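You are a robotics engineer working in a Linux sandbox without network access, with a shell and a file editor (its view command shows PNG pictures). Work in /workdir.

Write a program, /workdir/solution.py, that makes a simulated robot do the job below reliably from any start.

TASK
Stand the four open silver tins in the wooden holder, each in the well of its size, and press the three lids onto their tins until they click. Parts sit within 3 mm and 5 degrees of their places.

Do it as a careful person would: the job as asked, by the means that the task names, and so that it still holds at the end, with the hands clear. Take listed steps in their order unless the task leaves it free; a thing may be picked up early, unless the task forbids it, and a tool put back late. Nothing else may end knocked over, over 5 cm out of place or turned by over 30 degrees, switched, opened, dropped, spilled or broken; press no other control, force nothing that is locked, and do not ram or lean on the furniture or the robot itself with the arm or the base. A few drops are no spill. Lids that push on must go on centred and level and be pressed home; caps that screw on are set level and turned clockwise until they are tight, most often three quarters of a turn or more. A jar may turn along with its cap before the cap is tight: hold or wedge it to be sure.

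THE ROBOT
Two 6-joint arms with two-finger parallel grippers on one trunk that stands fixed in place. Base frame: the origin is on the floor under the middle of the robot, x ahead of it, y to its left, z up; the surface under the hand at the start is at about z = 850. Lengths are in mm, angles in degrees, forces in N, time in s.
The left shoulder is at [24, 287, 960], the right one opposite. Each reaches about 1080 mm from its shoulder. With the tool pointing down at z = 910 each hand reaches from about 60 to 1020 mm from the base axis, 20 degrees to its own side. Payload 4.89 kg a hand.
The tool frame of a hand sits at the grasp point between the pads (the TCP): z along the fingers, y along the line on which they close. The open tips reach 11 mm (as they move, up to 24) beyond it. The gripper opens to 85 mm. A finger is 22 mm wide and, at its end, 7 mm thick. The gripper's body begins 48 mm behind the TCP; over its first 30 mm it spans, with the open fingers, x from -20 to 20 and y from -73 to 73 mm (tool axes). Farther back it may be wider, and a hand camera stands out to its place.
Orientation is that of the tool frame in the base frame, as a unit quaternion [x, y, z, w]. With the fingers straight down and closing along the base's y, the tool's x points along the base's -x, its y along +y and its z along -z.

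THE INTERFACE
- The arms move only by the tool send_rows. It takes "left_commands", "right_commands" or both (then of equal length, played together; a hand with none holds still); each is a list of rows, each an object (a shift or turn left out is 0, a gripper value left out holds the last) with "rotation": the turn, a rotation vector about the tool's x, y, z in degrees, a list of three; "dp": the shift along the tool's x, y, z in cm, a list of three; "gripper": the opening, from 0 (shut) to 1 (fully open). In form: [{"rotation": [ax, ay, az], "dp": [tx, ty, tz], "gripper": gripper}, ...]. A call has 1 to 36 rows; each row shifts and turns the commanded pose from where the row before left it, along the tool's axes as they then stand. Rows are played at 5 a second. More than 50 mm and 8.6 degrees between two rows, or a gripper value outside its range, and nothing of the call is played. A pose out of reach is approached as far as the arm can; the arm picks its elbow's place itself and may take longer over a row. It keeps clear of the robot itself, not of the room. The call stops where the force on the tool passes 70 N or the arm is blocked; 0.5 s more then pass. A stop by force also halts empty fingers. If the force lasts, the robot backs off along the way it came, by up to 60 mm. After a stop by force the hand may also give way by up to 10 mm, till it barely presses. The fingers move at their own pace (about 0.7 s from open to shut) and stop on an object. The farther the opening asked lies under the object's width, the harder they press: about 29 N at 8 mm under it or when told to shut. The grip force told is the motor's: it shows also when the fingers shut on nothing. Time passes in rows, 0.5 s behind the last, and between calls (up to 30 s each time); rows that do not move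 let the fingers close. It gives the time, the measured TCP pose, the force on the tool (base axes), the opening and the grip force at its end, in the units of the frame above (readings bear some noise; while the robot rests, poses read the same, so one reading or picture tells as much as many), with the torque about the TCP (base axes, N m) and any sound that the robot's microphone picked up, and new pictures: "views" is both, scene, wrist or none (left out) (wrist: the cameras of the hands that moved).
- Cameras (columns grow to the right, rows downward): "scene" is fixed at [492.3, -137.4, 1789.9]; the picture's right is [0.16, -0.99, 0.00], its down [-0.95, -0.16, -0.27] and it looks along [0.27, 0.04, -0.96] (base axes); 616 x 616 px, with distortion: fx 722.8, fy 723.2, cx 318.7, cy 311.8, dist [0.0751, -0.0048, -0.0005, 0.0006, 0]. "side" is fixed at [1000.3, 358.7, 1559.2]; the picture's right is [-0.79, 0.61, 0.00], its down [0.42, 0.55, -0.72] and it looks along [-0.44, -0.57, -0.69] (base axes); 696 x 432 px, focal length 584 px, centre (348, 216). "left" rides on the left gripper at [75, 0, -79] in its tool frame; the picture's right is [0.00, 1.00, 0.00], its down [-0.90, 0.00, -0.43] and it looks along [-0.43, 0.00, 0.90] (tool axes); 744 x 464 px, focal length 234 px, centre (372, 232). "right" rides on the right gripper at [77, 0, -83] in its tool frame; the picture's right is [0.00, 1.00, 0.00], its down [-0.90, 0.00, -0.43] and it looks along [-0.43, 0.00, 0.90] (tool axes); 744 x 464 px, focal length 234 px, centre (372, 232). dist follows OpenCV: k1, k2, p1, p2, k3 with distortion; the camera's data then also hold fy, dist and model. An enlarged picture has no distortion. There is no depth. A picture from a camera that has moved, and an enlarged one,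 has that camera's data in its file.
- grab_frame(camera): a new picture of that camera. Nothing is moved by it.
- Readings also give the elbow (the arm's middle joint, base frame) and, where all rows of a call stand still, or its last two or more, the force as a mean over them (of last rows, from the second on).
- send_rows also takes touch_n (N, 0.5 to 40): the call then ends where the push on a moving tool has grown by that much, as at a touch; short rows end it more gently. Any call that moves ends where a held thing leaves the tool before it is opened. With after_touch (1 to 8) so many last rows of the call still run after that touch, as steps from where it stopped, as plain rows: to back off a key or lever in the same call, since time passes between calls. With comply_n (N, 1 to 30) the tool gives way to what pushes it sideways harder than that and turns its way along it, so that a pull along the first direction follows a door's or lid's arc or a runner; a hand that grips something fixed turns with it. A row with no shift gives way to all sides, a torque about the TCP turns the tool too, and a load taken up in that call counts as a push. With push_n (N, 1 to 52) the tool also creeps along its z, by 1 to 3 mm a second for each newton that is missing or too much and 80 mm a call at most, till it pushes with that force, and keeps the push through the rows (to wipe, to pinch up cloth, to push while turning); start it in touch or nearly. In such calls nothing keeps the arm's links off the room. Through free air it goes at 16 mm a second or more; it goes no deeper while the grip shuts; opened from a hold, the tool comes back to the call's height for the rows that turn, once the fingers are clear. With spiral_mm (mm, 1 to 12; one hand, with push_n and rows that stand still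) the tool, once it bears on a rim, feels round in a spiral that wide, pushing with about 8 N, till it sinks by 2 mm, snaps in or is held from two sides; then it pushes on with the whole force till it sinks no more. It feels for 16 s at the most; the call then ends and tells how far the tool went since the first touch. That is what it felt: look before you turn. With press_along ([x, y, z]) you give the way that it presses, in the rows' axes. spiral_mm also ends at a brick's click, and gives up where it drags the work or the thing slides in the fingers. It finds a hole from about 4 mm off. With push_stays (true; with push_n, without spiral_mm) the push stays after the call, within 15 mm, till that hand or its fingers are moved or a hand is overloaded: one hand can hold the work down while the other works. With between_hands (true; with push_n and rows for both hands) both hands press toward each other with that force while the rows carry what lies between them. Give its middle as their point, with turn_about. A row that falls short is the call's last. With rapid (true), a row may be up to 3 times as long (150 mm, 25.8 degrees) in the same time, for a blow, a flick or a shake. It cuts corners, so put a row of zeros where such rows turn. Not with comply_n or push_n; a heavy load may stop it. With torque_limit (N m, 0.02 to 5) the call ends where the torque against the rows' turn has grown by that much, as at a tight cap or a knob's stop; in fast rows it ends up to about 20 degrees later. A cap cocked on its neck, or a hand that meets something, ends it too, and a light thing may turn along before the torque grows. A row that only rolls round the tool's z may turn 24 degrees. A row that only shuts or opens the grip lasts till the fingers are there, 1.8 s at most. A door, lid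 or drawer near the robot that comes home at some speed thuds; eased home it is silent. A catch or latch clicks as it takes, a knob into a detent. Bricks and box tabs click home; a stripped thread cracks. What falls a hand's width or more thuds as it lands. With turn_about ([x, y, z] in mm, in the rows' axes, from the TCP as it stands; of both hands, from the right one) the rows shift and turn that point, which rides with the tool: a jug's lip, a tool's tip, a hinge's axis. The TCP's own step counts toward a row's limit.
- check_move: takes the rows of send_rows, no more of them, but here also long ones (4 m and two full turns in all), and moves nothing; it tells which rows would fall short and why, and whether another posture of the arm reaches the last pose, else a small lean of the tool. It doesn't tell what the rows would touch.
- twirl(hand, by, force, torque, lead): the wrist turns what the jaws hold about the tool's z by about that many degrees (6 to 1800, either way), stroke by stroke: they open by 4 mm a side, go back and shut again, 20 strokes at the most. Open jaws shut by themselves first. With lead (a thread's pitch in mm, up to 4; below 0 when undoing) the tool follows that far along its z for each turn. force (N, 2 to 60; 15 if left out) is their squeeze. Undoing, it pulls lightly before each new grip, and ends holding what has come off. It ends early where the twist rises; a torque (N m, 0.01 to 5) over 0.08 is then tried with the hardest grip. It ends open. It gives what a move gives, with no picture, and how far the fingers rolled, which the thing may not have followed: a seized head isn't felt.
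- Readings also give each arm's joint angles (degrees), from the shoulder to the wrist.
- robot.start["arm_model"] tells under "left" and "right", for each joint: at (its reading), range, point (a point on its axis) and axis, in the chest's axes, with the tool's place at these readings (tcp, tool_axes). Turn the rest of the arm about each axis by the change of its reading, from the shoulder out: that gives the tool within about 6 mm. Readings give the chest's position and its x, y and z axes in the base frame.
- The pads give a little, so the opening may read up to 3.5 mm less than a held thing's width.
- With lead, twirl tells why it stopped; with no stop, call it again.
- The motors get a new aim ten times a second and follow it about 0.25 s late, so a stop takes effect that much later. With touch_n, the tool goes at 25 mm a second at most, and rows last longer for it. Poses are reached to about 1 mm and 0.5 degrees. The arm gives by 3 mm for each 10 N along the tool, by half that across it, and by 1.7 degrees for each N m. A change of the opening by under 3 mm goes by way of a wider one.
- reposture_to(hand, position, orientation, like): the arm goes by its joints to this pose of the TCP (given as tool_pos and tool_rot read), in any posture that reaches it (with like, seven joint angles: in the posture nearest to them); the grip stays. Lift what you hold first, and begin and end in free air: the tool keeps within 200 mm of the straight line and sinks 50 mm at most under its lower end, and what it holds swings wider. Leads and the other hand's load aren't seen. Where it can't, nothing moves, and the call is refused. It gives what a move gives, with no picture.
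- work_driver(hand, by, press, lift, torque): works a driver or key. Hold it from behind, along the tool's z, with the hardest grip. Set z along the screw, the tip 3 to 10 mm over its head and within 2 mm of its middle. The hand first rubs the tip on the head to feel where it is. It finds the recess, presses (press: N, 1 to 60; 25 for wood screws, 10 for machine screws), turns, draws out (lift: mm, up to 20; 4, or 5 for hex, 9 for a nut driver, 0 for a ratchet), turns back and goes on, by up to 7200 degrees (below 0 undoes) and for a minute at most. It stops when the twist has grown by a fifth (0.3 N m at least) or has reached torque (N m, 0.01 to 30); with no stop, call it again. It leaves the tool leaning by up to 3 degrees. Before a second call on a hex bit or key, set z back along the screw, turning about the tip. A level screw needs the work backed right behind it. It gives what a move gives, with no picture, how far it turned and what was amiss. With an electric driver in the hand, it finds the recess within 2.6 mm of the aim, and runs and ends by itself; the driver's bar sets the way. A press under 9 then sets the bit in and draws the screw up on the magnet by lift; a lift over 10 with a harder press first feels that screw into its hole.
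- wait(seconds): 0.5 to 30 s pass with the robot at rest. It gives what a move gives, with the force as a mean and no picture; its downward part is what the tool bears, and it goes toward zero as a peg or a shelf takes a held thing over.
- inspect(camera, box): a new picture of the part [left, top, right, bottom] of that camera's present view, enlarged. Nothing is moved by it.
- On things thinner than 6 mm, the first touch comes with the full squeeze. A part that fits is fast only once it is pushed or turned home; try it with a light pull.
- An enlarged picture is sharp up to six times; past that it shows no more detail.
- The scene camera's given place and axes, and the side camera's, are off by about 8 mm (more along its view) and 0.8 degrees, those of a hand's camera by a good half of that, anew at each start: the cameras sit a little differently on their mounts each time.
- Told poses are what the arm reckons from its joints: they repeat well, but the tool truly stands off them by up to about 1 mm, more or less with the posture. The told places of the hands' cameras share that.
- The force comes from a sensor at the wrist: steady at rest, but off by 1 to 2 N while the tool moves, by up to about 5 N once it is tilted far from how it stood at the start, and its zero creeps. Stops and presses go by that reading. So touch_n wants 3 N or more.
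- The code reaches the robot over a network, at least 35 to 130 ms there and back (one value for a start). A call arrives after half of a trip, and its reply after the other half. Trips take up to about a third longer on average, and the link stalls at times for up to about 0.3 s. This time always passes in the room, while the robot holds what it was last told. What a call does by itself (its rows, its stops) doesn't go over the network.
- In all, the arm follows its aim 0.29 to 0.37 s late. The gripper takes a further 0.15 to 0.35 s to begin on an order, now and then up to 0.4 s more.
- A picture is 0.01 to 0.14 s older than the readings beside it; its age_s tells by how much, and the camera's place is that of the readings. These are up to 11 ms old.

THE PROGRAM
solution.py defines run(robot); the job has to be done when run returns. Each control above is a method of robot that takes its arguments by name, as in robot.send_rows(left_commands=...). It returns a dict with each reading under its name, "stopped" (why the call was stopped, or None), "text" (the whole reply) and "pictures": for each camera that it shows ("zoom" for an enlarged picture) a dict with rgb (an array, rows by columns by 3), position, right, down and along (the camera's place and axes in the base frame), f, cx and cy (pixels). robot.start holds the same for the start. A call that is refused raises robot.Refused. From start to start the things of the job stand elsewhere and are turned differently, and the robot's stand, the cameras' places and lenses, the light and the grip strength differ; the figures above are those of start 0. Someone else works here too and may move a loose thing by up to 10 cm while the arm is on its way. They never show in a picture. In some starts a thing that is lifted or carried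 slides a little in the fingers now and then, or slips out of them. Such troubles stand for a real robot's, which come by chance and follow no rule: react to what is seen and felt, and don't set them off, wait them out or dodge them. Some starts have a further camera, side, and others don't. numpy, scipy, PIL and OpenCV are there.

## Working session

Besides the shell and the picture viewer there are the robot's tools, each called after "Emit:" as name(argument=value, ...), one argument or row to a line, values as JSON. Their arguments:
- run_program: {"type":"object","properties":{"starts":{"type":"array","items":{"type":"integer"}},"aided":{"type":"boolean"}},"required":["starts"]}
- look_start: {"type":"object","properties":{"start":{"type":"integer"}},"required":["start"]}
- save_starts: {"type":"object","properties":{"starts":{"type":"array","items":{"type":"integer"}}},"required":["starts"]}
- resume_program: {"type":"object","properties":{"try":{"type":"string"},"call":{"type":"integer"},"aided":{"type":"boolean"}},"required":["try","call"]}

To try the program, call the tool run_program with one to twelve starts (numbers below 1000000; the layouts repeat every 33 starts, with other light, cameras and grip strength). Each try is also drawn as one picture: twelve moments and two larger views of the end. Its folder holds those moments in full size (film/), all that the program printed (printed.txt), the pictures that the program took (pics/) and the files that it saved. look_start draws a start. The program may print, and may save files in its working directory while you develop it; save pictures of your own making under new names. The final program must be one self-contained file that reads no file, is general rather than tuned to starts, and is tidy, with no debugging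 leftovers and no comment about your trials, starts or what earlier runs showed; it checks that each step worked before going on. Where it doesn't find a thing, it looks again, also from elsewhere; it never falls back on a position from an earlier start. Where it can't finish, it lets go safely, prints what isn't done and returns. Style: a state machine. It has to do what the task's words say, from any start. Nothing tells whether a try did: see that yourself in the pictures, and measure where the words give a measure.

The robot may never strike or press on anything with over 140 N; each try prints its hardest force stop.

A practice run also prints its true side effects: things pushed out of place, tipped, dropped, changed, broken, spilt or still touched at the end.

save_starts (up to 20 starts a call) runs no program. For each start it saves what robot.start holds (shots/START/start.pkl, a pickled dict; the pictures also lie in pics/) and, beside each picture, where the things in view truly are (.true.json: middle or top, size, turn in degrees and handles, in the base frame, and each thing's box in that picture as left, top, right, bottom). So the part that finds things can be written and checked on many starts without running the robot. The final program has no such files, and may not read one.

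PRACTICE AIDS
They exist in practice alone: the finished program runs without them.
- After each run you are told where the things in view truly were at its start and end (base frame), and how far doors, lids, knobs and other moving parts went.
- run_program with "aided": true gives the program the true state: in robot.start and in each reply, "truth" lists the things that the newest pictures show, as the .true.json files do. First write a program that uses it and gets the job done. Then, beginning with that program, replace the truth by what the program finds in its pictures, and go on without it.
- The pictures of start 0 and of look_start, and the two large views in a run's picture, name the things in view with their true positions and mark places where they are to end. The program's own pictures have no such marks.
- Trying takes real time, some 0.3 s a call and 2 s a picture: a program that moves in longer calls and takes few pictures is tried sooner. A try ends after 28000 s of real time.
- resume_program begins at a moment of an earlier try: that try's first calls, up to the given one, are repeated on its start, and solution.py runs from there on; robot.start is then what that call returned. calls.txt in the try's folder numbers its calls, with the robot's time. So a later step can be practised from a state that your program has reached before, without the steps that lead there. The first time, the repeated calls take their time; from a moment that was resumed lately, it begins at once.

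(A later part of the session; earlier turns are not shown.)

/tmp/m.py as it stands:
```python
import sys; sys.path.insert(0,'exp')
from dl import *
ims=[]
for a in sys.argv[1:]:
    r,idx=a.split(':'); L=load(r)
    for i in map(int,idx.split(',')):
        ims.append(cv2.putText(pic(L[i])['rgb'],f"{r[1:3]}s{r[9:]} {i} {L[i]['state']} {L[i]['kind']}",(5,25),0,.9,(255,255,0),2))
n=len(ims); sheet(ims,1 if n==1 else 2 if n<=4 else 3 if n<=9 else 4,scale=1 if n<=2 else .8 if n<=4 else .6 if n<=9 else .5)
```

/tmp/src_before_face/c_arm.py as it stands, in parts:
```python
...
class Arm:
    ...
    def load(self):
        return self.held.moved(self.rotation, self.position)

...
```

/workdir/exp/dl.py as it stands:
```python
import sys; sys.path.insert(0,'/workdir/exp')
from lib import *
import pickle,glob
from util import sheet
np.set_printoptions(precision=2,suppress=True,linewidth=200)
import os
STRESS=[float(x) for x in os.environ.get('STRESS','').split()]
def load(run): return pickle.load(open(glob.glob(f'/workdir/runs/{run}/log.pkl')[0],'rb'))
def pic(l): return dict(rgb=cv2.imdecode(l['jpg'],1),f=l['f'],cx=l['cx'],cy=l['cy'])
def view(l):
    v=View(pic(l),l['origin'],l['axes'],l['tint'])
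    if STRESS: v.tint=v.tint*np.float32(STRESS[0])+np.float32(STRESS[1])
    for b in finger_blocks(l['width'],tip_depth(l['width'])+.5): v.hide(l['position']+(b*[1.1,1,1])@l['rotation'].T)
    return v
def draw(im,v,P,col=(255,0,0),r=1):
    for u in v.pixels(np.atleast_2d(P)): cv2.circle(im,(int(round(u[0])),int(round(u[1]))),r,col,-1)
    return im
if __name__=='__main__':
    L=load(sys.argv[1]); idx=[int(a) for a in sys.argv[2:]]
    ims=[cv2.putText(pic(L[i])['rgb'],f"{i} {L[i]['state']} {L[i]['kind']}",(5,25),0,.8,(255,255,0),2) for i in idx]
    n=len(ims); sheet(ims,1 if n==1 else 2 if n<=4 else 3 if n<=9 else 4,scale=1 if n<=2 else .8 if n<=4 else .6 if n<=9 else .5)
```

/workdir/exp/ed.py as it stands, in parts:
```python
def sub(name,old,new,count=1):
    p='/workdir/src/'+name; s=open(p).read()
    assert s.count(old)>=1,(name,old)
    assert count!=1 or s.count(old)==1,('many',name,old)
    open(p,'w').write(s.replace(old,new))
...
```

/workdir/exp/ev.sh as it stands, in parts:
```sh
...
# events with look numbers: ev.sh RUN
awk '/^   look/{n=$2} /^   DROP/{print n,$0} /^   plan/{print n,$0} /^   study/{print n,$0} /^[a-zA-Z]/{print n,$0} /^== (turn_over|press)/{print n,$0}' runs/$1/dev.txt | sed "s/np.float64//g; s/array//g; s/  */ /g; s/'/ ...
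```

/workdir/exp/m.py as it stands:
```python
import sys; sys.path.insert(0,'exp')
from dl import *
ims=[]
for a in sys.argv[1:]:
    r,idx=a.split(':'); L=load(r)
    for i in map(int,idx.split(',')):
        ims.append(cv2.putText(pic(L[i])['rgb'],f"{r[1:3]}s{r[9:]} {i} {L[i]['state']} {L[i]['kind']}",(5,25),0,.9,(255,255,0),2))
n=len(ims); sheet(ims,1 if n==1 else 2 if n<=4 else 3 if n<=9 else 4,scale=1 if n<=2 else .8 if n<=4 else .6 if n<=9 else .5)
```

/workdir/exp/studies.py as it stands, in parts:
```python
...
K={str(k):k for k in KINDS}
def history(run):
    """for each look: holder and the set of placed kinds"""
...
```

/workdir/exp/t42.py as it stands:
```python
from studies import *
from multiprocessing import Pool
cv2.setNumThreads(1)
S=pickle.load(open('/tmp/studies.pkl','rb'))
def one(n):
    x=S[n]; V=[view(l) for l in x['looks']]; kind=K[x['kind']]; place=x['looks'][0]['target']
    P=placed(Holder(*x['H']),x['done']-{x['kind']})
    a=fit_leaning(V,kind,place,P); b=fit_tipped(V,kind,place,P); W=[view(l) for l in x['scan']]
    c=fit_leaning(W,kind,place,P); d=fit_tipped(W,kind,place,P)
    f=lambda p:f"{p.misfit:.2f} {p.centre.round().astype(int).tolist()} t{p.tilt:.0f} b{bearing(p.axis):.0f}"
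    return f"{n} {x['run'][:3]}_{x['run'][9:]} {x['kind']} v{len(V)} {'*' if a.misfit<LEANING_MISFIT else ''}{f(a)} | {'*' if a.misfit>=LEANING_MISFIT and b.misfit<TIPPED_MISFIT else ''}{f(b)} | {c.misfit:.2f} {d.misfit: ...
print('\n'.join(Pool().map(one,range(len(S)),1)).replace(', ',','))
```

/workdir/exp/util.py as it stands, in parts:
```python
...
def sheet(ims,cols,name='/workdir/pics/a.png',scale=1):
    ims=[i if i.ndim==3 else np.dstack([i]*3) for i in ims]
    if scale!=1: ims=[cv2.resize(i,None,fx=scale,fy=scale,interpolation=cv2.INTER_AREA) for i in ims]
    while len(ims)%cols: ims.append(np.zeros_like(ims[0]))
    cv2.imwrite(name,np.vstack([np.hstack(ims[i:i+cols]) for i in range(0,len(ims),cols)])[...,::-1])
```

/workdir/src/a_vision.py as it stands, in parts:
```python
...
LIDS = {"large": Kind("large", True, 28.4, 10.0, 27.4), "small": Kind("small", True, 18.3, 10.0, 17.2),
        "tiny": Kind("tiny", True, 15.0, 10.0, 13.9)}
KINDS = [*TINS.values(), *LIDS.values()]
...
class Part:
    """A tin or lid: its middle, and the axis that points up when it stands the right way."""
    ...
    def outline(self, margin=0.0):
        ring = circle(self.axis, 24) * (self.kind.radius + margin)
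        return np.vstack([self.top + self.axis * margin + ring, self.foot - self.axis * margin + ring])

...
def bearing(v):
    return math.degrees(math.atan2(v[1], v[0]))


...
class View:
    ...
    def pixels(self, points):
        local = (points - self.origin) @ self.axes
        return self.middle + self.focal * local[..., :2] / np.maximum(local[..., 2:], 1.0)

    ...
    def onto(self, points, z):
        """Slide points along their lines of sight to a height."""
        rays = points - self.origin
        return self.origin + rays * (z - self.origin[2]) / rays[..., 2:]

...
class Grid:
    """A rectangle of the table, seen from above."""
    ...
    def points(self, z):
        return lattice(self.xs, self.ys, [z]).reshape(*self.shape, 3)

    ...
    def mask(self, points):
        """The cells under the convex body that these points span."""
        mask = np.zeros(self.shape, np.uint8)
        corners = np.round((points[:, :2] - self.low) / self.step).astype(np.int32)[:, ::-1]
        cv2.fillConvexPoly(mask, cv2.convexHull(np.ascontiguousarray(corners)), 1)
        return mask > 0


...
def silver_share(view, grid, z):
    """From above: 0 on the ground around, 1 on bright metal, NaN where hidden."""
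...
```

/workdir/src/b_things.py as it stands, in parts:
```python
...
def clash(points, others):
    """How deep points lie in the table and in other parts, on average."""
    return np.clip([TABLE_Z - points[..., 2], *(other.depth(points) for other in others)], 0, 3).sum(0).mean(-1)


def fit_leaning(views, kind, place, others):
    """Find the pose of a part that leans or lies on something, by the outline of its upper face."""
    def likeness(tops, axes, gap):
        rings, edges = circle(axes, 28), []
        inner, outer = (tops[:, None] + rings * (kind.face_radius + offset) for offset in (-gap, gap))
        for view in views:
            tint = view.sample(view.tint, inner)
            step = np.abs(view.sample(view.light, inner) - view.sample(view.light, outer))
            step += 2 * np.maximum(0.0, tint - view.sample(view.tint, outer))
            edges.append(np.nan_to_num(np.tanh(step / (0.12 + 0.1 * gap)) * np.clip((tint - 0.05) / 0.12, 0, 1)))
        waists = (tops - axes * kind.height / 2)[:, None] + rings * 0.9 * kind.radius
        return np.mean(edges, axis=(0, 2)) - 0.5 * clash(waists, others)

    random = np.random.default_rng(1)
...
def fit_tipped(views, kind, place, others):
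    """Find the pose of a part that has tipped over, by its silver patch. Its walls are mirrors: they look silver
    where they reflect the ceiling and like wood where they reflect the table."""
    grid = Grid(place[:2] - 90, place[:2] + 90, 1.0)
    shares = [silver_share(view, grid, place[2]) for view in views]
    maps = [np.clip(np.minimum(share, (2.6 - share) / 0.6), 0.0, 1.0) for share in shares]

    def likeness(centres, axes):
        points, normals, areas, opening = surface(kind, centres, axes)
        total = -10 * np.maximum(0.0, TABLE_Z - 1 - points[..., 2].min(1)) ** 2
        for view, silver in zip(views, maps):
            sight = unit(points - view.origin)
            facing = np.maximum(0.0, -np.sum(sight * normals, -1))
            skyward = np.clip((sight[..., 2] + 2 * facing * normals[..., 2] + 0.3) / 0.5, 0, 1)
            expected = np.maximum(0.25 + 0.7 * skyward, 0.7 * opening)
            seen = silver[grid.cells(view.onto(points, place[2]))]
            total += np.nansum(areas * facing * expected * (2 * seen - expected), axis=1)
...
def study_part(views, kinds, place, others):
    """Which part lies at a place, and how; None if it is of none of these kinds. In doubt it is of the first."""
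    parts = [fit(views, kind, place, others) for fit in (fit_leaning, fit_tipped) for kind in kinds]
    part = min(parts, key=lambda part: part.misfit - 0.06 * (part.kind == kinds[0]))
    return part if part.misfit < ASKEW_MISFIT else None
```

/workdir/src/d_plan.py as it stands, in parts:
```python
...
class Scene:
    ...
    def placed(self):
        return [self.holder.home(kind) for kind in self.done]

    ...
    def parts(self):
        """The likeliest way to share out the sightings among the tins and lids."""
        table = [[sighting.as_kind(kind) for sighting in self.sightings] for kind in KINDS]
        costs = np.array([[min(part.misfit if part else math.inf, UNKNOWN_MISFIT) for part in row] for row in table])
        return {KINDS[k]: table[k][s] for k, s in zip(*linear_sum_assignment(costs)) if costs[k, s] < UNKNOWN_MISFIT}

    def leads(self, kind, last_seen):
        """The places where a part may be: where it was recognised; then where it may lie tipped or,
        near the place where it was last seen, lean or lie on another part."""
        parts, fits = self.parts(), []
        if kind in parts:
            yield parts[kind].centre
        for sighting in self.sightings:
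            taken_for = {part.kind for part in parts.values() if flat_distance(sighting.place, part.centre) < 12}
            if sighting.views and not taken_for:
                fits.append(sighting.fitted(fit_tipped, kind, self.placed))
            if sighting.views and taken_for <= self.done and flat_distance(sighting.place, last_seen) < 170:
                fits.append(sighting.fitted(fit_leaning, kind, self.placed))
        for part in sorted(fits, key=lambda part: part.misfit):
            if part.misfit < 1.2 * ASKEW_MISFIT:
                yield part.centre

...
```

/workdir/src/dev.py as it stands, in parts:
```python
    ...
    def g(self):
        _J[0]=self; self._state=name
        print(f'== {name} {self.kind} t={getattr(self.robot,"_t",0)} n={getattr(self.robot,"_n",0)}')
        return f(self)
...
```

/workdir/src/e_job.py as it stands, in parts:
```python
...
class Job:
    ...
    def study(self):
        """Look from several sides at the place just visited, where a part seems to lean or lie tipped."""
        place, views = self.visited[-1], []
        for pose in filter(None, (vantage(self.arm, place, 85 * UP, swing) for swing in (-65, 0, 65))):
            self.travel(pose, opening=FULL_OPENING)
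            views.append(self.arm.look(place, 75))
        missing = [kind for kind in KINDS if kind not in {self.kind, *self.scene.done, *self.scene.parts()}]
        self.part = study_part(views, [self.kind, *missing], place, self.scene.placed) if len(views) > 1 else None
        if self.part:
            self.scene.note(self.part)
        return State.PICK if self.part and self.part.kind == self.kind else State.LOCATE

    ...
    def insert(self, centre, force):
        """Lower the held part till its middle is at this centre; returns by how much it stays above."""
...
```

Emit:
run_program(
  starts=[2,3,4,5,10],
)

```text
start 2: the program ran to its end; ended at 781 s after 426 calls; force stops 0; side effects: none; picture: runs/022_start2/film.png
truly, at the start (base frame, mm): tiny silver tin middle [661.0, -203.0, 873.0], turned 136.0 degrees; small silver tin middle [818.0, -132.0, 873.0], turned -140.0 degrees; silver disc tin middle [735.0, -117.0, 871.0], turned -14.0 degrees; large silver tin middle [787.0, -200.0, 874.0], turned 0.0 degrees; tiny silver lid middle [641.0, 23.0, 855.0], turned -165.0 degrees; small silver lid middle [651.0, 80.0, 855.0], turned -85.0 degrees; large silver lid middle [655.0, 148.0, 855.0], turned -98.0 degrees; glass bowl middle [680.0, -327.0, 890.0], turned -89.0 degrees; small binder clip jaw middle [679.0, -332.0, 874.0], turned to -0.0 degrees (shut 0.0, open 38.0); small binder clip lever middle [684.0, -337.0, 879.0], turned to -0.0 degrees (shut 0.0, open 160.0); small binder clip middle [679.0, -332.0, 872.0], turned -108.0 degrees; small binder clip lever middle [684.0, -337.0, 876.0], turned to -0.0 degrees (shut 0.0, open 160.0); small binder clip jaw middle [700.0, -341.0, 879.0], turned to -0.0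 degrees (shut 0.0, open 38.0); pick-up magnet middle [640.0, 220.0, 872.0], turned -90.0 degrees; small binder clip middle [700.0, -341.0, 877.0], turned 78.0 degrees; kitchen scale tare button middle [664.0, 295.0, 869.0], slid to -0.0 (shut 0.0, open 2.0)
truly, at the end (base frame, mm): tiny silver tin middle [741.0, 131.0, 874.0], turned 148.0 degrees; small silver tin middle [740.0, 60.0, 874.0], turned -119.0 degrees; silver disc tin middle [811.0, 131.0, 873.0], turned -16.0 degrees; large silver tin middle [812.0, 59.0, 876.0], turned 11.0 degrees; tiny silver lid middle [741.0, 131.0, 881.0], turned -133.0 degrees; small silver lid middle [740.0, 60.0, 881.0], turned -117.0 degrees; large silver lid middle [812.0, 59.0, 884.0], turned -133.0 degrees; glass bowl middle [680.0, -327.0, 890.0], turned -89.0 degrees; small binder clip lever middle [684.0, -337.0, 879.0], turned to -0.0 degrees (shut 0.0, open 160.0); small binder clip jaw middle [679.0, -332.0, 874.0], turned to -0.0 degrees (shut 0.0, open 38.0); cell tester test button middle [690.0, 494.0, 876.0], slid to -0.0 (shut 0.0, open 5.0); small binder clip lever middle [684.0, -337.0, 876.0], turned to -0.0 degrees (shut 0.0, open 160.0); small binder clip middle [679.0, -332.0, 872.0], turned -108.0 degrees; cell tester middle [669.0, 525.0, 862.0], turned -90.0 degrees; kitchen scale tare button middle [664.0, 295.0, 869.0], slid to -0.0 (shut 0.0, open 2.0); small binder clip jaw middle [700.0, -341.0, 879.0], turned to -0.0 degrees (shut 0.0, open 38.0)
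truly, parts that move: small binder clip jaw turns from 0 (shut) to 38 (open) degrees: -0 at the start, -0 to -0 on the way, -0 at the end; small binder clip lever turns from 0 (shut) to 160 (open) degrees: -0 at the start, -0 to -0 on the way, -0 at the end; small binder clip lever turns from 0 (shut) to 160 (open) degrees: -0 at the start, -0 to -0 on the way, -0 at the end; small binder clip jaw turns from 0 (shut) to 38 (open) degrees: -0 at the start, -0 to -0 on the way, -0 at the end; kitchen scale tare button slides from 0 (shut) to 2 (open) mm: -0 at the start, -0 to -0 on the way, -0 at the end; small binder clip jaw turns from 0 (shut) to 38 (open) degrees: -0 at the start, -0 to -0 on the way, -0 at the end; cell tester test button slides from 0 (shut) to 5 (open) mm: -0 at the start, -0 to -0 on the way, -0 at the end; bend of the ribbon cable turns from -80 (shut) to 80 (open) degrees: 0 at the start, -0.1 to 0 on the way, -0.1 at the end
pick (large tin): the large tin isn't where it was expected
seat (large tin): test drop
seat (medium tin): test drop
seat (small tin): test drop
seat (tiny tin): test drop
cap (large lid): test drop
cap (small lid): test drop
cap (tiny lid): test drop
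All four tins stand in their wells, and the lids are on. t 781.3

start 3: the program ran to its end; ended at 835 s after 431 calls; force stops 0; side effects: none; picture: runs/022_start3/film.png
truly, at the start (base frame, mm): tiny silver tin middle [666.0, -46.0, 873.0], turned -152.0 degrees; small silver tin middle [801.0, -57.0, 873.0], turned -94.0 degrees; silver disc tin middle [731.0, -35.0, 871.0], turned -109.0 degrees; large silver tin middle [771.0, -165.0, 874.0], turned 119.0 degrees; tiny silver lid middle [640.0, 45.0, 855.0], turned -90.0 degrees; small silver lid middle [627.0, 101.0, 855.0], turned -46.0 degrees; large silver lid middle [632.0, 204.0, 855.0], turned -97.0 degrees; kitchen scale tare button middle [664.0, 345.0, 869.0], slid to -0.0 (shut 0.0, open 2.0); pick-up magnet middle [640.0, 270.0, 872.0], turned -90.0 degrees; kitchen scale middle [750.0, 400.0, 859.0], turned -90.0 degrees; glass bowl middle [666.0, -267.0, 890.0], turned -94.0 degrees; cell tester test button middle [690.0, 544.0, 876.0], slid to -0.0 (shut 0.0, open 5.0); small binder clip lever middle [669.0, -277.0, 879.0], turned to -0.0 degrees (shut 0.0, open 160.0); small binder clip jaw middle [665.0, -272.0, 874.0], turned to -0.0 degrees (shut 0.0, open 38.0); small binder clip lever middle [669.0, -277.0, 876.0], turned to -0.0 degrees (shut 0.0, open 160.0); small binder clip middle [665.0, -272.0, 872.0], turned -113.0 degrees
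truly, at the end (base frame, mm): tiny silver tin middle [740.0, 181.0, 874.0], turned -137.0 degrees; small silver tin middle [769.0, 49.0, 867.0], turned -3.0 degrees; silver disc tin middle [810.0, 179.0, 873.0], turned 159.0 degrees; large silver tin middle [812.0, 109.0, 876.0], turned 169.0 degrees; tiny silver lid middle [740.0, 181.0, 881.0], turned -26.0 degrees; small silver lid middle [627.0, 101.0, 855.0], turned -46.0 degrees; large silver lid middle [812.0, 109.0, 884.0], turned -118.0 degrees; kitchen scale tare button middle [664.0, 345.0, 869.0], slid to -0.0 (shut 0.0, open 2.0); pick-up magnet middle [640.0, 270.0, 872.0], turned -90.0 degrees; cell tester spring contact middle [636.0, 605.0, 869.0], slid to -0.0 (shut 0.0, open 1.0); glass bowl middle [666.0, -267.0, 890.0], turned -94.0 degrees; small binder clip lever middle [669.0, -277.0, 879.0], turned to -0.0 degrees (shut 0.0, open 160.0); cell tester test button middle [690.0, 544.0, 876.0], slid to -0.0 (shut 0.0, open 5.0); small binder clip lever middle [669.0, -277.0, 876.0], turned to -0.0 degrees (shut 0.0, open 160.0); small binder clip jaw middle [665.0, -272.0, 874.0], turned to -0.0 degrees (shut 0.0, open 38.0); small binder clip middle [665.0, -272.0, 872.0], turned -113.0 degrees
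truly, parts that move: kitchen scale tare button slides from 0 (shut) to 2 (open) mm: -0 at the start, -0 to -0 on the way, -0 at the end; cell tester test button slides from 0 (shut) to 5 (open) mm: -0 at the start, -0 to -0 on the way, -0 at the end; small binder clip lever turns from 0 (shut) to 160 (open) degrees: -0 at the start, -0 to -0 on the way, -0 at the end; small binder clip jaw turns from 0 (shut) to 38 (open) degrees: -0 at the start, -0 to -0 on the way, -0 at the end; small binder clip lever turns from 0 (shut) to 160 (open) degrees: -0 at the start, -0 to -0 on the way, -0 at the end; small binder clip jaw turns from 0 (shut) to 38 (open) degrees: -0 at the start, -0 to -0 on the way, -0 at the end; small binder clip jaw turns from 0 (shut) to 38 (open) degrees: -0 at the start, -0 to -0 on the way, -0 at the end; cell tester spring contact slides from 0 (shut) to 1 (open) mm: -0 at the start, -0 to -0 on the way, -0 at the end
seat (large tin): test drop
seat (medium tin): test drop
seat (small tin): test drop
search (small tin): it can't be found
seat (tiny tin): test drop
search (small tin): it can't be found
cap (large lid): test drop
cap (tiny lid): test drop
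Not in place: small tin, small lid. t 835.4

start 4: the program ran to its end; ended at 1431 s after 717 calls; force stops 0; side effects: none; picture: runs/022_start4/film.png
truly, at the start (base frame, mm): tiny silver tin middle [754.0, -89.0, 873.0], turned -116.0 degrees; small silver tin middle [928.0, -131.0, 873.0], turned 11.0 degrees; silver disc tin middle [833.0, -123.0, 871.0], turned -93.0 degrees; large silver tin middle [902.0, -229.0, 874.0], turned -35.0 degrees; tiny silver lid middle [717.0, 5.0, 855.0], turned -90.0 degrees; small silver lid middle [761.0, 66.0, 855.0], turned -80.0 degrees; large silver lid middle [738.0, 139.0, 855.0], turned -98.0 degrees; glass bowl middle [783.0, -326.0, 890.0], turned -93.0 degrees; small binder clip jaw middle [782.0, -331.0, 874.0], turned to -0.0 degrees (shut 0.0, open 38.0); small binder clip lever middle [786.0, -336.0, 879.0], turned to -0.0 degrees (shut 0.0, open 160.0); small binder clip middle [781.0, -330.0, 872.0], turned -113.0 degrees; small binder clip lever middle [786.0, -336.0, 876.0], turned to -0.0 degrees (shut 0.0, open 160.0); pick-up magnet middle [740.0, 220.0, 872.0], turned -90.0 degrees; small binder clip jaw middle [802.0, -341.0, 879.0], turned to -0.0 degrees (shut 0.0, open 38.0); small binder clip middle [802.0, -341.0, 877.0], turned 73.0 degrees; kitchen scale tare button middle [764.0, 295.0, 869.0], slid to -0.0 (shut 0.0, open 2.0)
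truly, at the end (base frame, mm): tiny silver tin middle [759.0, 99.0, 863.0], turned 162.0 degrees; small silver tin middle [840.0, 59.0, 874.0], turned 88.0 degrees; silver disc tin middle [911.0, 131.0, 873.0], turned 162.0 degrees; large silver tin middle [912.0, 58.0, 876.0], turned -11.0 degrees; tiny silver lid middle [717.0, 5.0, 855.0], turned -90.0 degrees; small silver lid middle [840.0, 59.0, 881.0], turned -110.0 degrees; large silver lid middle [912.0, 58.0, 884.0], turned -51.0 degrees; glass bowl middle [783.0, -326.0, 890.0], turned -93.0 degrees; kitchen scale tare button middle [764.0, 295.0, 869.0], slid to -0.0 (shut 0.0, open 2.0); small binder clip lever middle [786.0, -336.0, 879.0], turned to -0.0 degrees (shut 0.0, open 160.0); cell tester middle [769.0, 525.0, 862.0], turned -90.0 degrees; small binder clip jaw middle [782.0, -331.0, 874.0], turned to -0.0 degrees (shut 0.0, open 38.0); small binder clip middle [781.0, -330.0, 872.0], turned -113.0 degrees; small binder clip lever middle [786.0, -336.0, 876.0], turned to -0.0 degrees (shut 0.0, open 160.0); cell tester test button middle [790.0, 494.0, 876.0], slid to -0.0 (shut 0.0, open 5.0); pick-up magnet middle [740.0, 220.0, 872.0], turned -90.0 degrees
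truly, parts that move: small binder clip jaw turns from 0 (shut) to 38 (open) degrees: -0 at the start, -0 to -0 on the way, -0 at the end; small binder clip lever turns from 0 (shut) to 160 (open) degrees: -0 at the start, -0 to -0 on the way, -0 at the end; small binder clip lever turns from 0 (shut) to 160 (open) degrees: -0 at the start, -0 to -0 on the way, -0 at the end; small binder clip jaw turns from 0 (shut) to 38 (open) degrees: -0 at the start, -0 to -0 on the way, -0 at the end; kitchen scale tare button slides from 0 (shut) to 2 (open) mm: -0 at the start, -0 to -0 on the way, -0 at the end; small binder clip jaw turns from 0 (shut) to 38 (open) degrees: -0 at the start, -0 to -0 on the way, -0 at the end; cell tester test button slides from 0 (shut) to 5 (open) mm: -0 at the start, -0 to -0 on the way, -0 at the end; small binder clip lever turns from 0 (shut) to 160 (open) degrees: -0 at the start, -0 to -0 on the way, -0 at the end
seat (large tin): test drop
seat (medium tin): test drop
set_down (medium tin): it slipped out of the fingers
seat (small tin): test drop
seat (tiny tin): test drop
search (tiny tin): it can't be found
search (tiny tin): it can't be found
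cap (large lid): test drop
cap (small lid): test drop
pick (small lid): no hand can get at it
pick (small lid): no hand can get at it
pick (small lid): no hand can get at it
pick (small lid): no hand can get at it
pick (small lid): no hand can get at it
pick (small lid): the fingers met something on the way down
Not in place: tiny tin, tiny lid. t 1431.1

start 5: the program ran to its end; ended at 706 s after 409 calls; force stops 0; side effects: none; picture: runs/022_start5/film.png
truly, at the start (base frame, mm): tiny silver tin middle [756.0, -286.0, 873.0], turned 44.0 degrees; small silver tin middle [930.0, -167.0, 873.0], turned 149.0 degrees; silver disc tin middle [843.0, -192.0, 871.0], turned -147.0 degrees; large silver tin middle [911.0, -324.0, 874.0], turned 75.0 degrees; tiny silver lid middle [740.0, -55.0, 855.0], turned -90.0 degrees; small silver lid middle [753.0, 20.0, 855.0], turned -75.0 degrees; large silver lid middle [733.0, 104.0, 855.0], turned -86.0 degrees; pick-up magnet middle [740.0, 170.0, 872.0], turned -90.0 degrees; glass bowl middle [799.0, -384.0, 890.0], turned -90.0 degrees; kitchen scale tare button middle [764.0, 245.0, 869.0], slid to -0.0 (shut 0.0, open 2.0); small binder clip jaw middle [798.0, -389.0, 874.0], turned to -0.0 degrees (shut 0.0, open 38.0); small binder clip middle [798.0, -388.0, 872.0], turned -109.0 degrees; small binder clip jaw middle [819.0, -397.0, 879.0], turned to -0.0 degrees (shut 0.0, open 38.0); cell tester test button middle [790.0, 444.0, 876.0], slid to -0.0 (shut 0.0, open 5.0); kitchen scale middle [850.0, 300.0, 859.0], turned -90.0 degrees; cell tester spring contact middle [736.0, 505.0, 869.0], slid to -0.0 (shut 0.0, open 1.0)
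truly, at the end (base frame, mm): tiny silver tin middle [840.0, 80.0, 874.0], turned 103.0 degrees; small silver tin middle [840.0, 9.0, 874.0], turned 86.0 degrees; silver disc tin middle [911.0, 80.0, 873.0], turned -169.0 degrees; large silver tin middle [912.0, 9.0, 876.0], turned 98.0 degrees; tiny silver lid middle [840.0, 80.0, 881.0], turned -108.0 degrees; small silver lid middle [840.0, 9.0, 881.0], turned 109.0 degrees; large silver lid middle [912.0, 9.0, 884.0], turned -77.0 degrees; cell tester spring contact middle [736.0, 505.0, 869.0], slid to -0.0 (shut 0.0, open 1.0); cell tester middle [769.0, 475.0, 862.0], turned -90.0 degrees; cell tester test button middle [790.0, 444.0, 876.0], slid to -0.0 (shut 0.0, open 5.0); aa battery middle [737.0, 600.0, 857.0], turned -82.0 degrees; glass bowl middle [799.0, -384.0, 890.0], turned -90.0 degrees; small binder clip jaw middle [798.0, -389.0, 874.0], turned to -0.0 degrees (shut 0.0, open 38.0); small binder clip middle [798.0, -388.0, 872.0], turned -109.0 degrees
truly, parts that move: kitchen scale tare button slides from 0 (shut) to 2 (open) mm: -0 at the start, -0 to -0 on the way, -0 at the end; small binder clip jaw turns from 0 (shut) to 38 (open) degrees: -0 at the start, -0 to -0 on the way, -0 at the end; small binder clip jaw turns from 0 (shut) to 38 (open) degrees: -0 at the start, -0 to -0 on the way, -0 at the end; cell tester test button slides from 0 (shut) to 5 (open) mm: -0 at the start, -0 to -0 on the way, -0 at the end; cell tester spring contact slides from 0 (shut) to 1 (open) mm: -0 at the start, -0 to -0 on the way, -0 at the end; small binder clip jaw turns from 0 (shut) to 38 (open) degrees: -0 at the start, -0 to -0 on the way, -0 at the end; bend of the ribbon cable turns from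 -80 (shut) to 80 (open) degrees: 0 at the start, 0 to 0 on the way, 0 at the end; small binder clip lever turns from 0 (shut) to 160 (open) degrees: -0 at the start, -0 to -0 on the way, -0 at the end
seat (large tin): test drop
seat (medium tin): test drop
seat (small tin): test drop
seat (tiny tin): test drop
pick (large lid): the fingers hold something 0 mm wide
cap (large lid): test drop
cap (small lid): test drop
cap (tiny lid): test drop
All four tins stand in their wells, and the lids are on. t 705.8

start 10: the program ran to its end; ended at 822 s after 446 calls; force stops 0; side effects: none; picture: runs/022_start10/film.png
truly, at the start (base frame, mm): tiny silver tin middle [781.0, -280.0, 873.0], turned -176.0 degrees; small silver tin middle [906.0, -134.0, 873.0], turned -137.0 degrees; silver disc tin middle [818.0, -158.0, 871.0], turned -113.0 degrees; large silver tin middle [917.0, -250.0, 874.0], turned -91.0 degrees; tiny silver lid middle [740.0, -55.0, 855.0], turned -90.0 degrees; small silver lid middle [730.0, 5.0, 855.0], turned -82.0 degrees; large silver lid middle [737.0, 106.0, 855.0], turned -77.0 degrees; glass bowl middle [799.0, -384.0, 890.0], turned -90.0 degrees; small binder clip lever middle [802.0, -394.0, 879.0], turned to -0.0 degrees (shut 0.0, open 160.0); small binder clip jaw middle [798.0, -389.0, 874.0], turned to -0.0 degrees (shut 0.0, open 38.0); small binder clip lever middle [802.0, -394.0, 876.0], turned to -0.0 degrees (shut 0.0, open 160.0); small binder clip middle [798.0, -389.0, 872.0], turned -109.0 degrees; small binder clip jaw middle [819.0, -398.0, 879.0], turned to -0.0 degrees (shut 0.0, open 38.0); small binder clip middle [819.0, -398.0, 877.0], turned 77.0 degrees; pick-up magnet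 middle [740.0, 170.0, 872.0], turned -90.0 degrees; kitchen scale tare button middle [764.0, 245.0, 869.0], slid to -0.0 (shut 0.0, open 2.0)
truly, at the end (base frame, mm): tiny silver tin middle [841.0, 80.0, 874.0], turned -44.0 degrees; small silver tin middle [841.0, 9.0, 874.0], turned 164.0 degrees; silver disc tin middle [911.0, 80.0, 873.0], turned -161.0 degrees; large silver tin middle [912.0, 9.0, 876.0], turned 60.0 degrees; tiny silver lid middle [841.0, 80.0, 881.0], turned -57.0 degrees; small silver lid middle [841.0, 9.0, 881.0], turned -88.0 degrees; large silver lid middle [912.0, 9.0, 884.0], turned -85.0 degrees; cell tester middle [769.0, 475.0, 862.0], turned -90.0 degrees; aa battery middle [737.0, 600.0, 857.0], turned -82.0 degrees; glass bowl middle [799.0, -384.0, 890.0], turned -90.0 degrees; small binder clip jaw middle [798.0, -389.0, 874.0], turned to -0.0 degrees (shut 0.0, open 38.0); small binder clip middle [798.0, -389.0, 872.0], turned -109.0 degrees; small binder clip lever middle [802.0, -394.0, 879.0], turned to -0.0 degrees (shut 0.0, open 160.0); small binder clip lever middle [802.0, -394.0, 876.0], turned to -0.0 degrees (shut 0.0, open 160.0)
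truly, parts that move: small binder clip lever turns from 0 (shut) to 160 (open) degrees: -0 at the start, -0 to -0 on the way, -0 at the end; small binder clip jaw turns from 0 (shut) to 38 (open) degrees: -0 at the start, -0 to -0 on the way, -0 at the end; small binder clip lever turns from 0 (shut) to 160 (open) degrees: -0 at the start, -0 to -0 on the way, -0 at the end; small binder clip jaw turns from 0 (shut) to 38 (open) degrees: -0 at the start, -0 to -0 on the way, -0 at the end; kitchen scale tare button slides from 0 (shut) to 2 (open) mm: -0 at the start, -0 to -0 on the way, -0 at the end; small binder clip jaw turns from 0 (shut) to 38 (open) degrees: -0 at the start, -0 to -0 on the way, -0 at the end; small binder clip lever turns from 0 (shut) to 160 (open) degrees: -0 at the start, -0 to -0 on the way, -0 at the end; small binder clip lever turns from 0 (shut) to 160 (open) degrees: -0 at the start, -0 to -0 on the way, -0 at the end
seat (large tin): test drop
seat (medium tin): test drop
seat (small tin): test drop
seat (tiny tin): test drop
cap (large lid): test drop
cap (small lid): test drop
cap (tiny lid): test drop
All four tins stand in their wells, and the lids are on. t 822.0
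```

```bash
cd /workdir; for r in 022_start3 022_start4; do echo $r; awk '/^   look/{n=$2} /^   DROP/{print n,$0} /^   fit/{print n,$0} /^   study/{print n,$0} /^[a-zA-Z]/{print n,$0}' runs/$r/dev.txt | sed "s/np.float64//g; s/array//g; s/  */ /g; s/'//g" | awk '/DROP small tin/&&r=="022_start3"{p=1} /DROP tiny tin/&&r=="022_start4"{p=1} p' r=$r | head -34; done
```

```text
022_start3
42 DROP small tin [747.5 80.4 951. ]
42 seat (small tin): test drop
44 fit fit_tipped small tin [ 993.1 -480.7 884.4] [ 994.8 -482.1 881.4] 85 0.58
44 fit fit_tipped small tin [ 964.6 -420.6 886.7] [ 969.5 -420.2 877.9] 81 0.52
44 fit fit_tipped small tin [1018.7 -433.4 848.6] [1001.7 -425.8 862.6] 117 0.75
44 fit fit_tipped small tin [ 911.9 -328.2 905.4] [ 921. -324.9 897.3] 137 0.63
44 fit fit_tipped small tin [ 915.2 -308.1 914.3] [ 917.4 -320. 904.6] 140 0.64
44 fit fit_tipped small tin [ 913.5 -384.1 869.6] [ 919.4 -396.5 867.6] 115 0.51
44 fit fit_tipped small tin [ 924.6 -281.3 912.6] [ 925.7 -288.7 904.3] 126 0.62
44 fit fit_tipped small tin [ 827.9 -364.3 866.2] [ 818.8 -366.7 867.2] 51 0.54
44 fit fit_tipped small tin [ 976.1 -392.4 875.6] [ 969.8 -412. 881.2] 57 0.56
44 fit fit_tipped small tin [ 909.3 -186.1 864.1] [ 909.8 -199.5 871.4] 138 0.6
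44 fit fit_tipped small tin [ 916.2 -198.5 863.7] [ 911.3 -199.6 866.8] 136 0.56
44 fit fit_tipped small tin [ 911.6 -396.4 879.1] [ 925.7 -398.7 901.8] 109 0.61
44 fit fit_tipped small tin [ 923.6 -210.5 864. ] [ 919.7 -203.3 866.1] 146 0.67
44 fit fit_tipped small tin [ 900. -214.8 905.9] [ 902.6 -204.7 892.7] 142 0.68
44 fit fit_tipped small tin [ 930.6 -415.9 887.3] [ 951.8 -413.1 893.3] 60 0.56
44 fit fit_tipped small tin [ 917.7 -403.6 910.7] [ 941. -402.7 907.9] 103 0.54
44 fit fit_tipped small tin [ 926.5 -296.1 907.8] [ 930.5 -291. 898.1] 126 0.61
44 fit fit_tipped small tin [992.3 412.6 879.3] [987.9 421.1 893.2] 98 1.21
44 fit fit_tipped small tin [ 886. -356.1 899.5] [ 899.9 -362. 901.4] 100 0.46
44 fit fit_tipped small tin [ 925.9 -185. 846.3] [ 916.5 -189.7 865.7] 145 0.57
44 fit fit_tipped small tin [ 899.3 -349.4 891. ] [ 902.7 -357. 902.5] 95 0.49
44 fit fit_tipped small tin [886.9 324.8 860.4] [886.8 321.9 865.7] 149 0.69
44 fit fit_leaning small tin [809.9 179.2 881.1] [804.1 176. 883.2] 9 0.14
44 fit fit_leaning small tin [809.6 109.3 887.1] [797.6 111.2 900.8] 148 0.61
44 fit fit_tipped small tin [765.8 48.8 882.9] [767.5 48. 868.5] 94 0.02
44 fit fit_leaning small tin [765.8 48.8 882.9] [765.1 55.7 864.6] 48 0.96
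44 fit fit_tipped small tin [882.8 238.6 854.7] [877.2 230.3 868.4] 147 1.01
44 fit fit_tipped small tin [649.7 194.8 860.4] [644. 197.7 863.2] 16 0.11
44 fit fit_leaning small tin [649.7 194.8 860.4] [640. 195.8 872.1] 112 0.97
44 fit fit_tipped small tin [820.5 325.8 862.2] [826.7 326.1 869. ] 122 0.38
44 fit fit_tipped small tin [835.9 322.3 867.8] [829.9 329.3 867.3] 118 0.32
44 fit fit_tipped small tin [810.3 320.3 868.2] [824.7 327. 868.5] 121 0.4
022_start4
54 DROP tiny tin [839.4 132.8 947.2]
54 seat (tiny tin): test drop
56 fit fit_tipped tiny tin [ 926.4 -414.7 866.4] [ 922.2 -413.6 866.5] 57 0.53
56 fit fit_tipped tiny tin [1023.4 -447.5 857. ] [1020.2 -445.9 864.8] 60 0.28
56 fit fit_tipped tiny tin [915.5 269.3 906. ] [920. 274.8 888.3] 63 0.55
56 fit fit_leaning tiny tin [915.5 269.3 906. ] [928.3 279.5 878.2] 124 1.08
56 fit fit_tipped tiny tin [397.9 -1.9 861.8] [396.7 -4.2 864.8] 137 0.53
56 fit fit_tipped tiny tin [1010.4 -250. 876.6] [1013.5 -248.7 867.5] 117 0.47
56 fit fit_tipped tiny tin [1021.5 -263.9 873.9] [1017.3 -249.9 864.5] 117 0.48
56 fit fit_tipped tiny tin [1000. -432.4 897.6] [1008.7 -434.7 882.9] 101 0.33
56 fit fit_tipped tiny tin [ 996.2 -238.4 892.3] [1003.6 -242.9 879.7] 103 0.17
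56 fit fit_tipped tiny tin [985.8 274. 861.5] [984.5 272.3 865. ] 151 0.42
56 fit fit_tipped tiny tin [982.1 188. 855.7] [977.2 181. 868.3] 148 0.71
56 fit fit_leaning tiny tin [982.1 188. 855.7] [967.4 192.7 861.5] 50 0.65
56 fit fit_tipped tiny tin [697.6 104. 893.7] [706.6 119.6 878.3] 64 0.15
56 fit fit_leaning tiny tin [697.6 104. 893.7] [697.5 106.8 876.7] 113 0.99
56 fit fit_tipped tiny tin [1032.3 -322. 899.2] [1038.2 -324.8 889.2] 108 0.37
56 fit fit_tipped tiny tin [1059.4 -321.4 872. ] [1064. -341.6 867.9] 111 0.44
56 fit fit_tipped tiny tin [1067.8 -301.1 840.9] [1060.4 -315.2 864.7] 108 0.66
56 fit fit_tipped tiny tin [1034. -284.6 878.5] [1029. -266.9 864.7] 111 0.42
56 fit fit_tipped tiny tin [1037. -293.4 884. ] [1035.9 -313.8 890.5] 107 0.54
56 fit fit_leaning tiny tin [910.8 59.2 888.3] [890. 51.7 897. ] 166 0.65
56 fit fit_leaning tiny tin [838.4 60.4 884.4] [838.5 62.2 860.6] 166 0.12
56 fit fit_tipped tiny tin [769.1 92.1 872.5] [760.3 68.6 867.1] 113 0.43
56 fit fit_leaning tiny tin [769.1 92.1 872.5] [764.4 97. 866.8] 49 0.65
56 fit fit_tipped tiny tin [944.4 276.9 873.1] [942.1 285.5 866.3] 64 0.54
58 fit fit_leaning tiny tin [838.8 60.3 884.3] [838.4 61. 860.3] 7 0.1
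58 fit fit_tipped tiny tin [768.9 92.4 873.6] [760.4 69.9 868.5] 127 0.47
58 fit fit_leaning tiny tin [768.9 92.4 873.6] [764.2 98.6 866.3] 58 0.47
61 study [838.4 61. 860.3] None
63 fit fit_leaning tiny tin [839.4 59.6 882.6] [854.9 51.3 870.2] 68 0.16
63 fit fit_tipped tiny tin [882.7 330.3 839.9] [885.1 331.8 862.4] 92 0.54
63 fit fit_tipped tiny tin [767.8 92.4 869.4] [756.6 69.9 865.6] 123 0.44
63 fit fit_leaning tiny tin [767.8 92.4 869.4] [753.9 66.9 868.6] 139 0.52
```

```bash
cd /workdir; awk '/^   look/{n=$2} /^== /{s=$2} /^   fit/&&$NF<0.36{print n,s,$0} /^   study/{print n,$0} /^[a-zA-Z]/{print n,$0}' runs/022_start3/dev.txt | sed "s/np.float64//g; s/array//g; s/  */ /g; s/'//g" | awk '$1>=42&&$1<=75' | head -40; python3 exp/m.py 022_start3:45,46,47,50 022_start4:57,58
```

```text
42 seat (small tin): test drop
44 locate fit fit_leaning small tin [809.9 179.2 881.1] [804.1 176. 883.2] 9 0.14
44 locate fit fit_tipped small tin [765.8 48.8 882.9] [767.5 48. 868.5] 94 0.02
44 locate fit fit_tipped small tin [649.7 194.8 860.4] [644. 197.7 863.2] 16 0.11
44 locate fit fit_tipped small tin [835.9 322.3 867.8] [829.9 329.3 867.3] 118 0.32
46 locate fit fit_leaning small tin [809.2 178.6 882.6] [803.2 172.7 882.9] 3 0.21
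46 locate fit fit_tipped small tin [766.4 48.4 882. ] [768.1 49.7 867.8] 90 -0.01
49 study [768.1 49.7 867.8] None
53 locate fit fit_leaning small tin [809.5 178.7 882.1] [808.7 179.3 861.8] 177 0.16
53 locate fit fit_tipped small tin [768.3 46.2 878.7] [769.2 49.1 868.4] 92 0.04
56 study [808.7 179.3 861.8] None
58 locate fit fit_leaning small tin [809.4 179.3 880.7] [804.2 175.8 883.6] 11 0.15
58 locate fit fit_tipped small tin [766.5 48.2 881. ] [768. 49.4 867.1] 89 -0.0
62 locate fit fit_leaning small tin [809.1 179. 882. ] [805.8 177.7 887.4] 19 0.27
62 locate fit fit_tipped small tin [766.7 49.2 884.2] [768.1 42.3 870.2] 118 0.01
62 locate fit fit_tipped small tin [ 916.7 -202.1 864.6] [ 908.9 -196.8 864.6] 155 -0.02
74 locate fit fit_leaning small tin [807.6 177.5 883.7] [806.7 170.1 882.7] 7 0.12
74 locate fit fit_tipped small tin [767.4 49.4 879.4] [765.7 46.2 866.9] 104 0.09
```

View /workdir/pics/a.png

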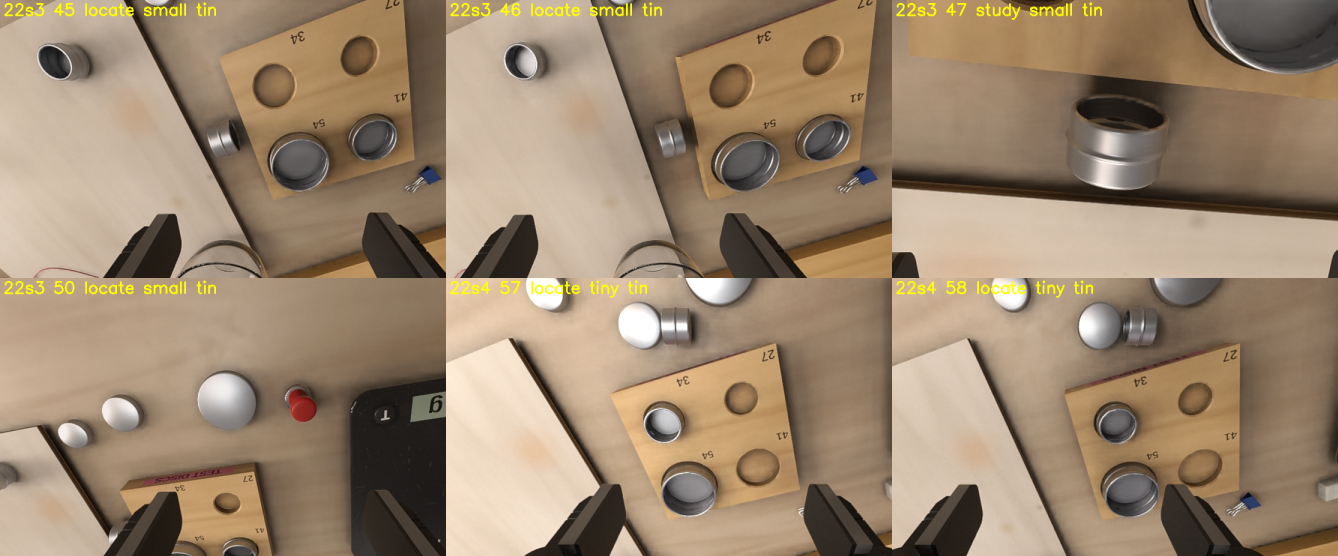

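```bash
cd /workdir; python3 - <<'EOF'
import sys,re; sys.path.insert(0,'exp')
from ed import *
sub('b_things.py','''    maps = [np.clip(np.minimum(share, (2.6 - share) / 0.6), 0.0, 1.0) for share in shares]
''','''    maps = [np.clip(np.minimum(share, (2.6 - share) / 0.6), 0.0, 1.0) for share in shares]
    for (view, silver), other in product(zip(views, maps), others):
        silver[grid.mask(view.onto(other.outline(1.5), place[2]))] = np.nan
''')
sub('b_things.py','''        waists = (tops - axes * kind.height / 2)[:, None] + rings * 0.9 * kind.radius
        return np.mean(edges, axis=(0, 2)) - 0.5 * clash(waists, others)
''','''        spiral = axes[:, None] * np.linspace(0.1, 0.9, 4).tile * kind.height
        return np.mean(edges, axis=(0, 2)) - 0.5 * clash(tops[:, None] + rings * 0.9 * kind.radius - spiral, others)
'''.replace("spiral = axes[:, None] * np.linspace(0.1, 0.9, 4).tile * kind.height","down = axes[:, None] * np.resize([0.15, 0.5, 0.85, 0.5], (28, 1)) * kind.height").replace('- spiral','- down'))
sub('d_plan.py','''    def leads(self, kind, last_seen):''','''    def others(self, kind):
        """The parts that are known besides one."""
        return self.placed + [part for part in self.parts().values() if part.kind not in {kind, *self.done}]

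    def leads(self, kind, last_seen):''')
sub('d_plan.py','parts, fits = self.parts(), []','parts, others, fits = self.parts(), self.others(kind), []')
sub('d_plan.py','kind, self.placed))','kind, others))',0)
sub('e_job.py','''        missing = [kind for kind in KINDS if kind not in {self.kind, *self.scene.done, *self.scene.parts()}]
        self.part = study_part(views, [self.kind, *missing], place, self.scene.placed) if len(views) > 1 else None
''','''        others = self.scene.others(self.kind)
        missing = [kind for kind in KINDS if kind not in {self.kind, *(other.kind for other in others)}]
        self.part = study_part(views, [self.kind, *missing], place, others) if len(views) > 1 else None
''')
EOF
cat > exp/t43.py <<'EOF'
from studies import *
f=lambda p:f"{p.misfit:.2f} {p.centre.round().astype(int).tolist()} t{p.tilt:.0f} b{bearing(p.axis):.0f}"
for run,idx,kind,place in [('022_start3',(47,48,49),'small tin',(768,49.7,868)),('022_start4',(57,58),'tiny tin',(769,92,873)),('022_start3',(45,46),'small tin',(809,179,882)),('022_start4',(57,58),'tiny tin',(839,60,884))]:
    L=load(run); H,done=history(run)[idx[0]]; V=[view(L[i]) for i in idx]; P=placed(H,done)
    if run=='022_start4': P.append(Part(LIDS['small'],np.array([761,66,855.])))
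    for O in ([],P): print(run,f(fit_tipped(V,K[kind],np.array(place,float),O)),'|',f(fit_leaning(V,K[kind],np.array(place,float),O)))
EOF
python3 exp/t43.py; sed -i "s/LEANING_MISFIT/ASKEW_MISFIT/g; s/TIPPED_MISFIT/ASKEW_MISFIT/g" exp/t42.py; python3 exp/t42.py | cut -d' ' -f1,3-20 | tr -d '*' | awk '{print $1,$2,$3,$4,"L",$5,$7,"T",$10,$12,"|",$15,$16}' | paste - - | column -t -s$'\t'
```

```text
022_start3 0.32 [768, 47, 866] t98 b86 | 1.03 [765, 55, 866] t51 b-64
022_start3 0.32 [768, 47, 866] t98 b86 | 1.03 [765, 55, 866] t51 b-64
022_start4 0.47 [761, 69, 870] t117 b-104 | 0.47 [764, 99, 866] t56 b-37
022_start4 0.32 [770, 96, 863] t90 b73 | 0.47 [763, 97, 867] t55 b-28
022_start3 0.06 [814, 184, 868] t21 b-128 | 0.05 [809, 178, 876] t15 b-130
022_start3 1.39 [810, 177, 874] t91 b76 | 0.44 [799, 167, 891] t14 b92
022_start4 0.16 [841, 59, 877] t149 b-16 | 0.13 [838, 61, 881] t16 b131
022_start4 1.98 [837, 58, 877] t149 b-63 | 0.40 [836, 68, 896] t48 b-125bash: column: command not found
```

```bash
cd /workdir; cat > exp/t44.py <<'EOF'
from studies import *
ims=[]
for run,idx,kind,place in [('022_start3',(47,48,49),'small tin',(768,49.7,868)),('022_start4',(57,58),'tiny tin',(769,92,873))]:
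    L=load(run); V=[view(L[i]) for i in idx]; place=np.array(place,float); g=Grid(place[:2]-90,place[:2]+90,1.0)
    for v,i in zip(V,idx):
        s=silver_share(v,g,place[2]); m=np.clip(np.minimum(s,(2.6-s)/.6),0,1)
        im=np.dstack([np.nan_to_num(m)*255]*3); im[np.isnan(m)]=(0,0,120)
        px=v.pixels(g.points(place[2])).astype(np.float32); rgb=cv2.remap(pic(L[i])['rgb'],px[...,0],px[...,1],1)
        ims.append(cv2.resize(np.vstack([rgb,im.astype(np.uint8)]),None,fx=1.5,fy=1.5))
sheet(ims,5,scale=1)
EOF
python3 exp/t44.py
```

```text
(no output)
```

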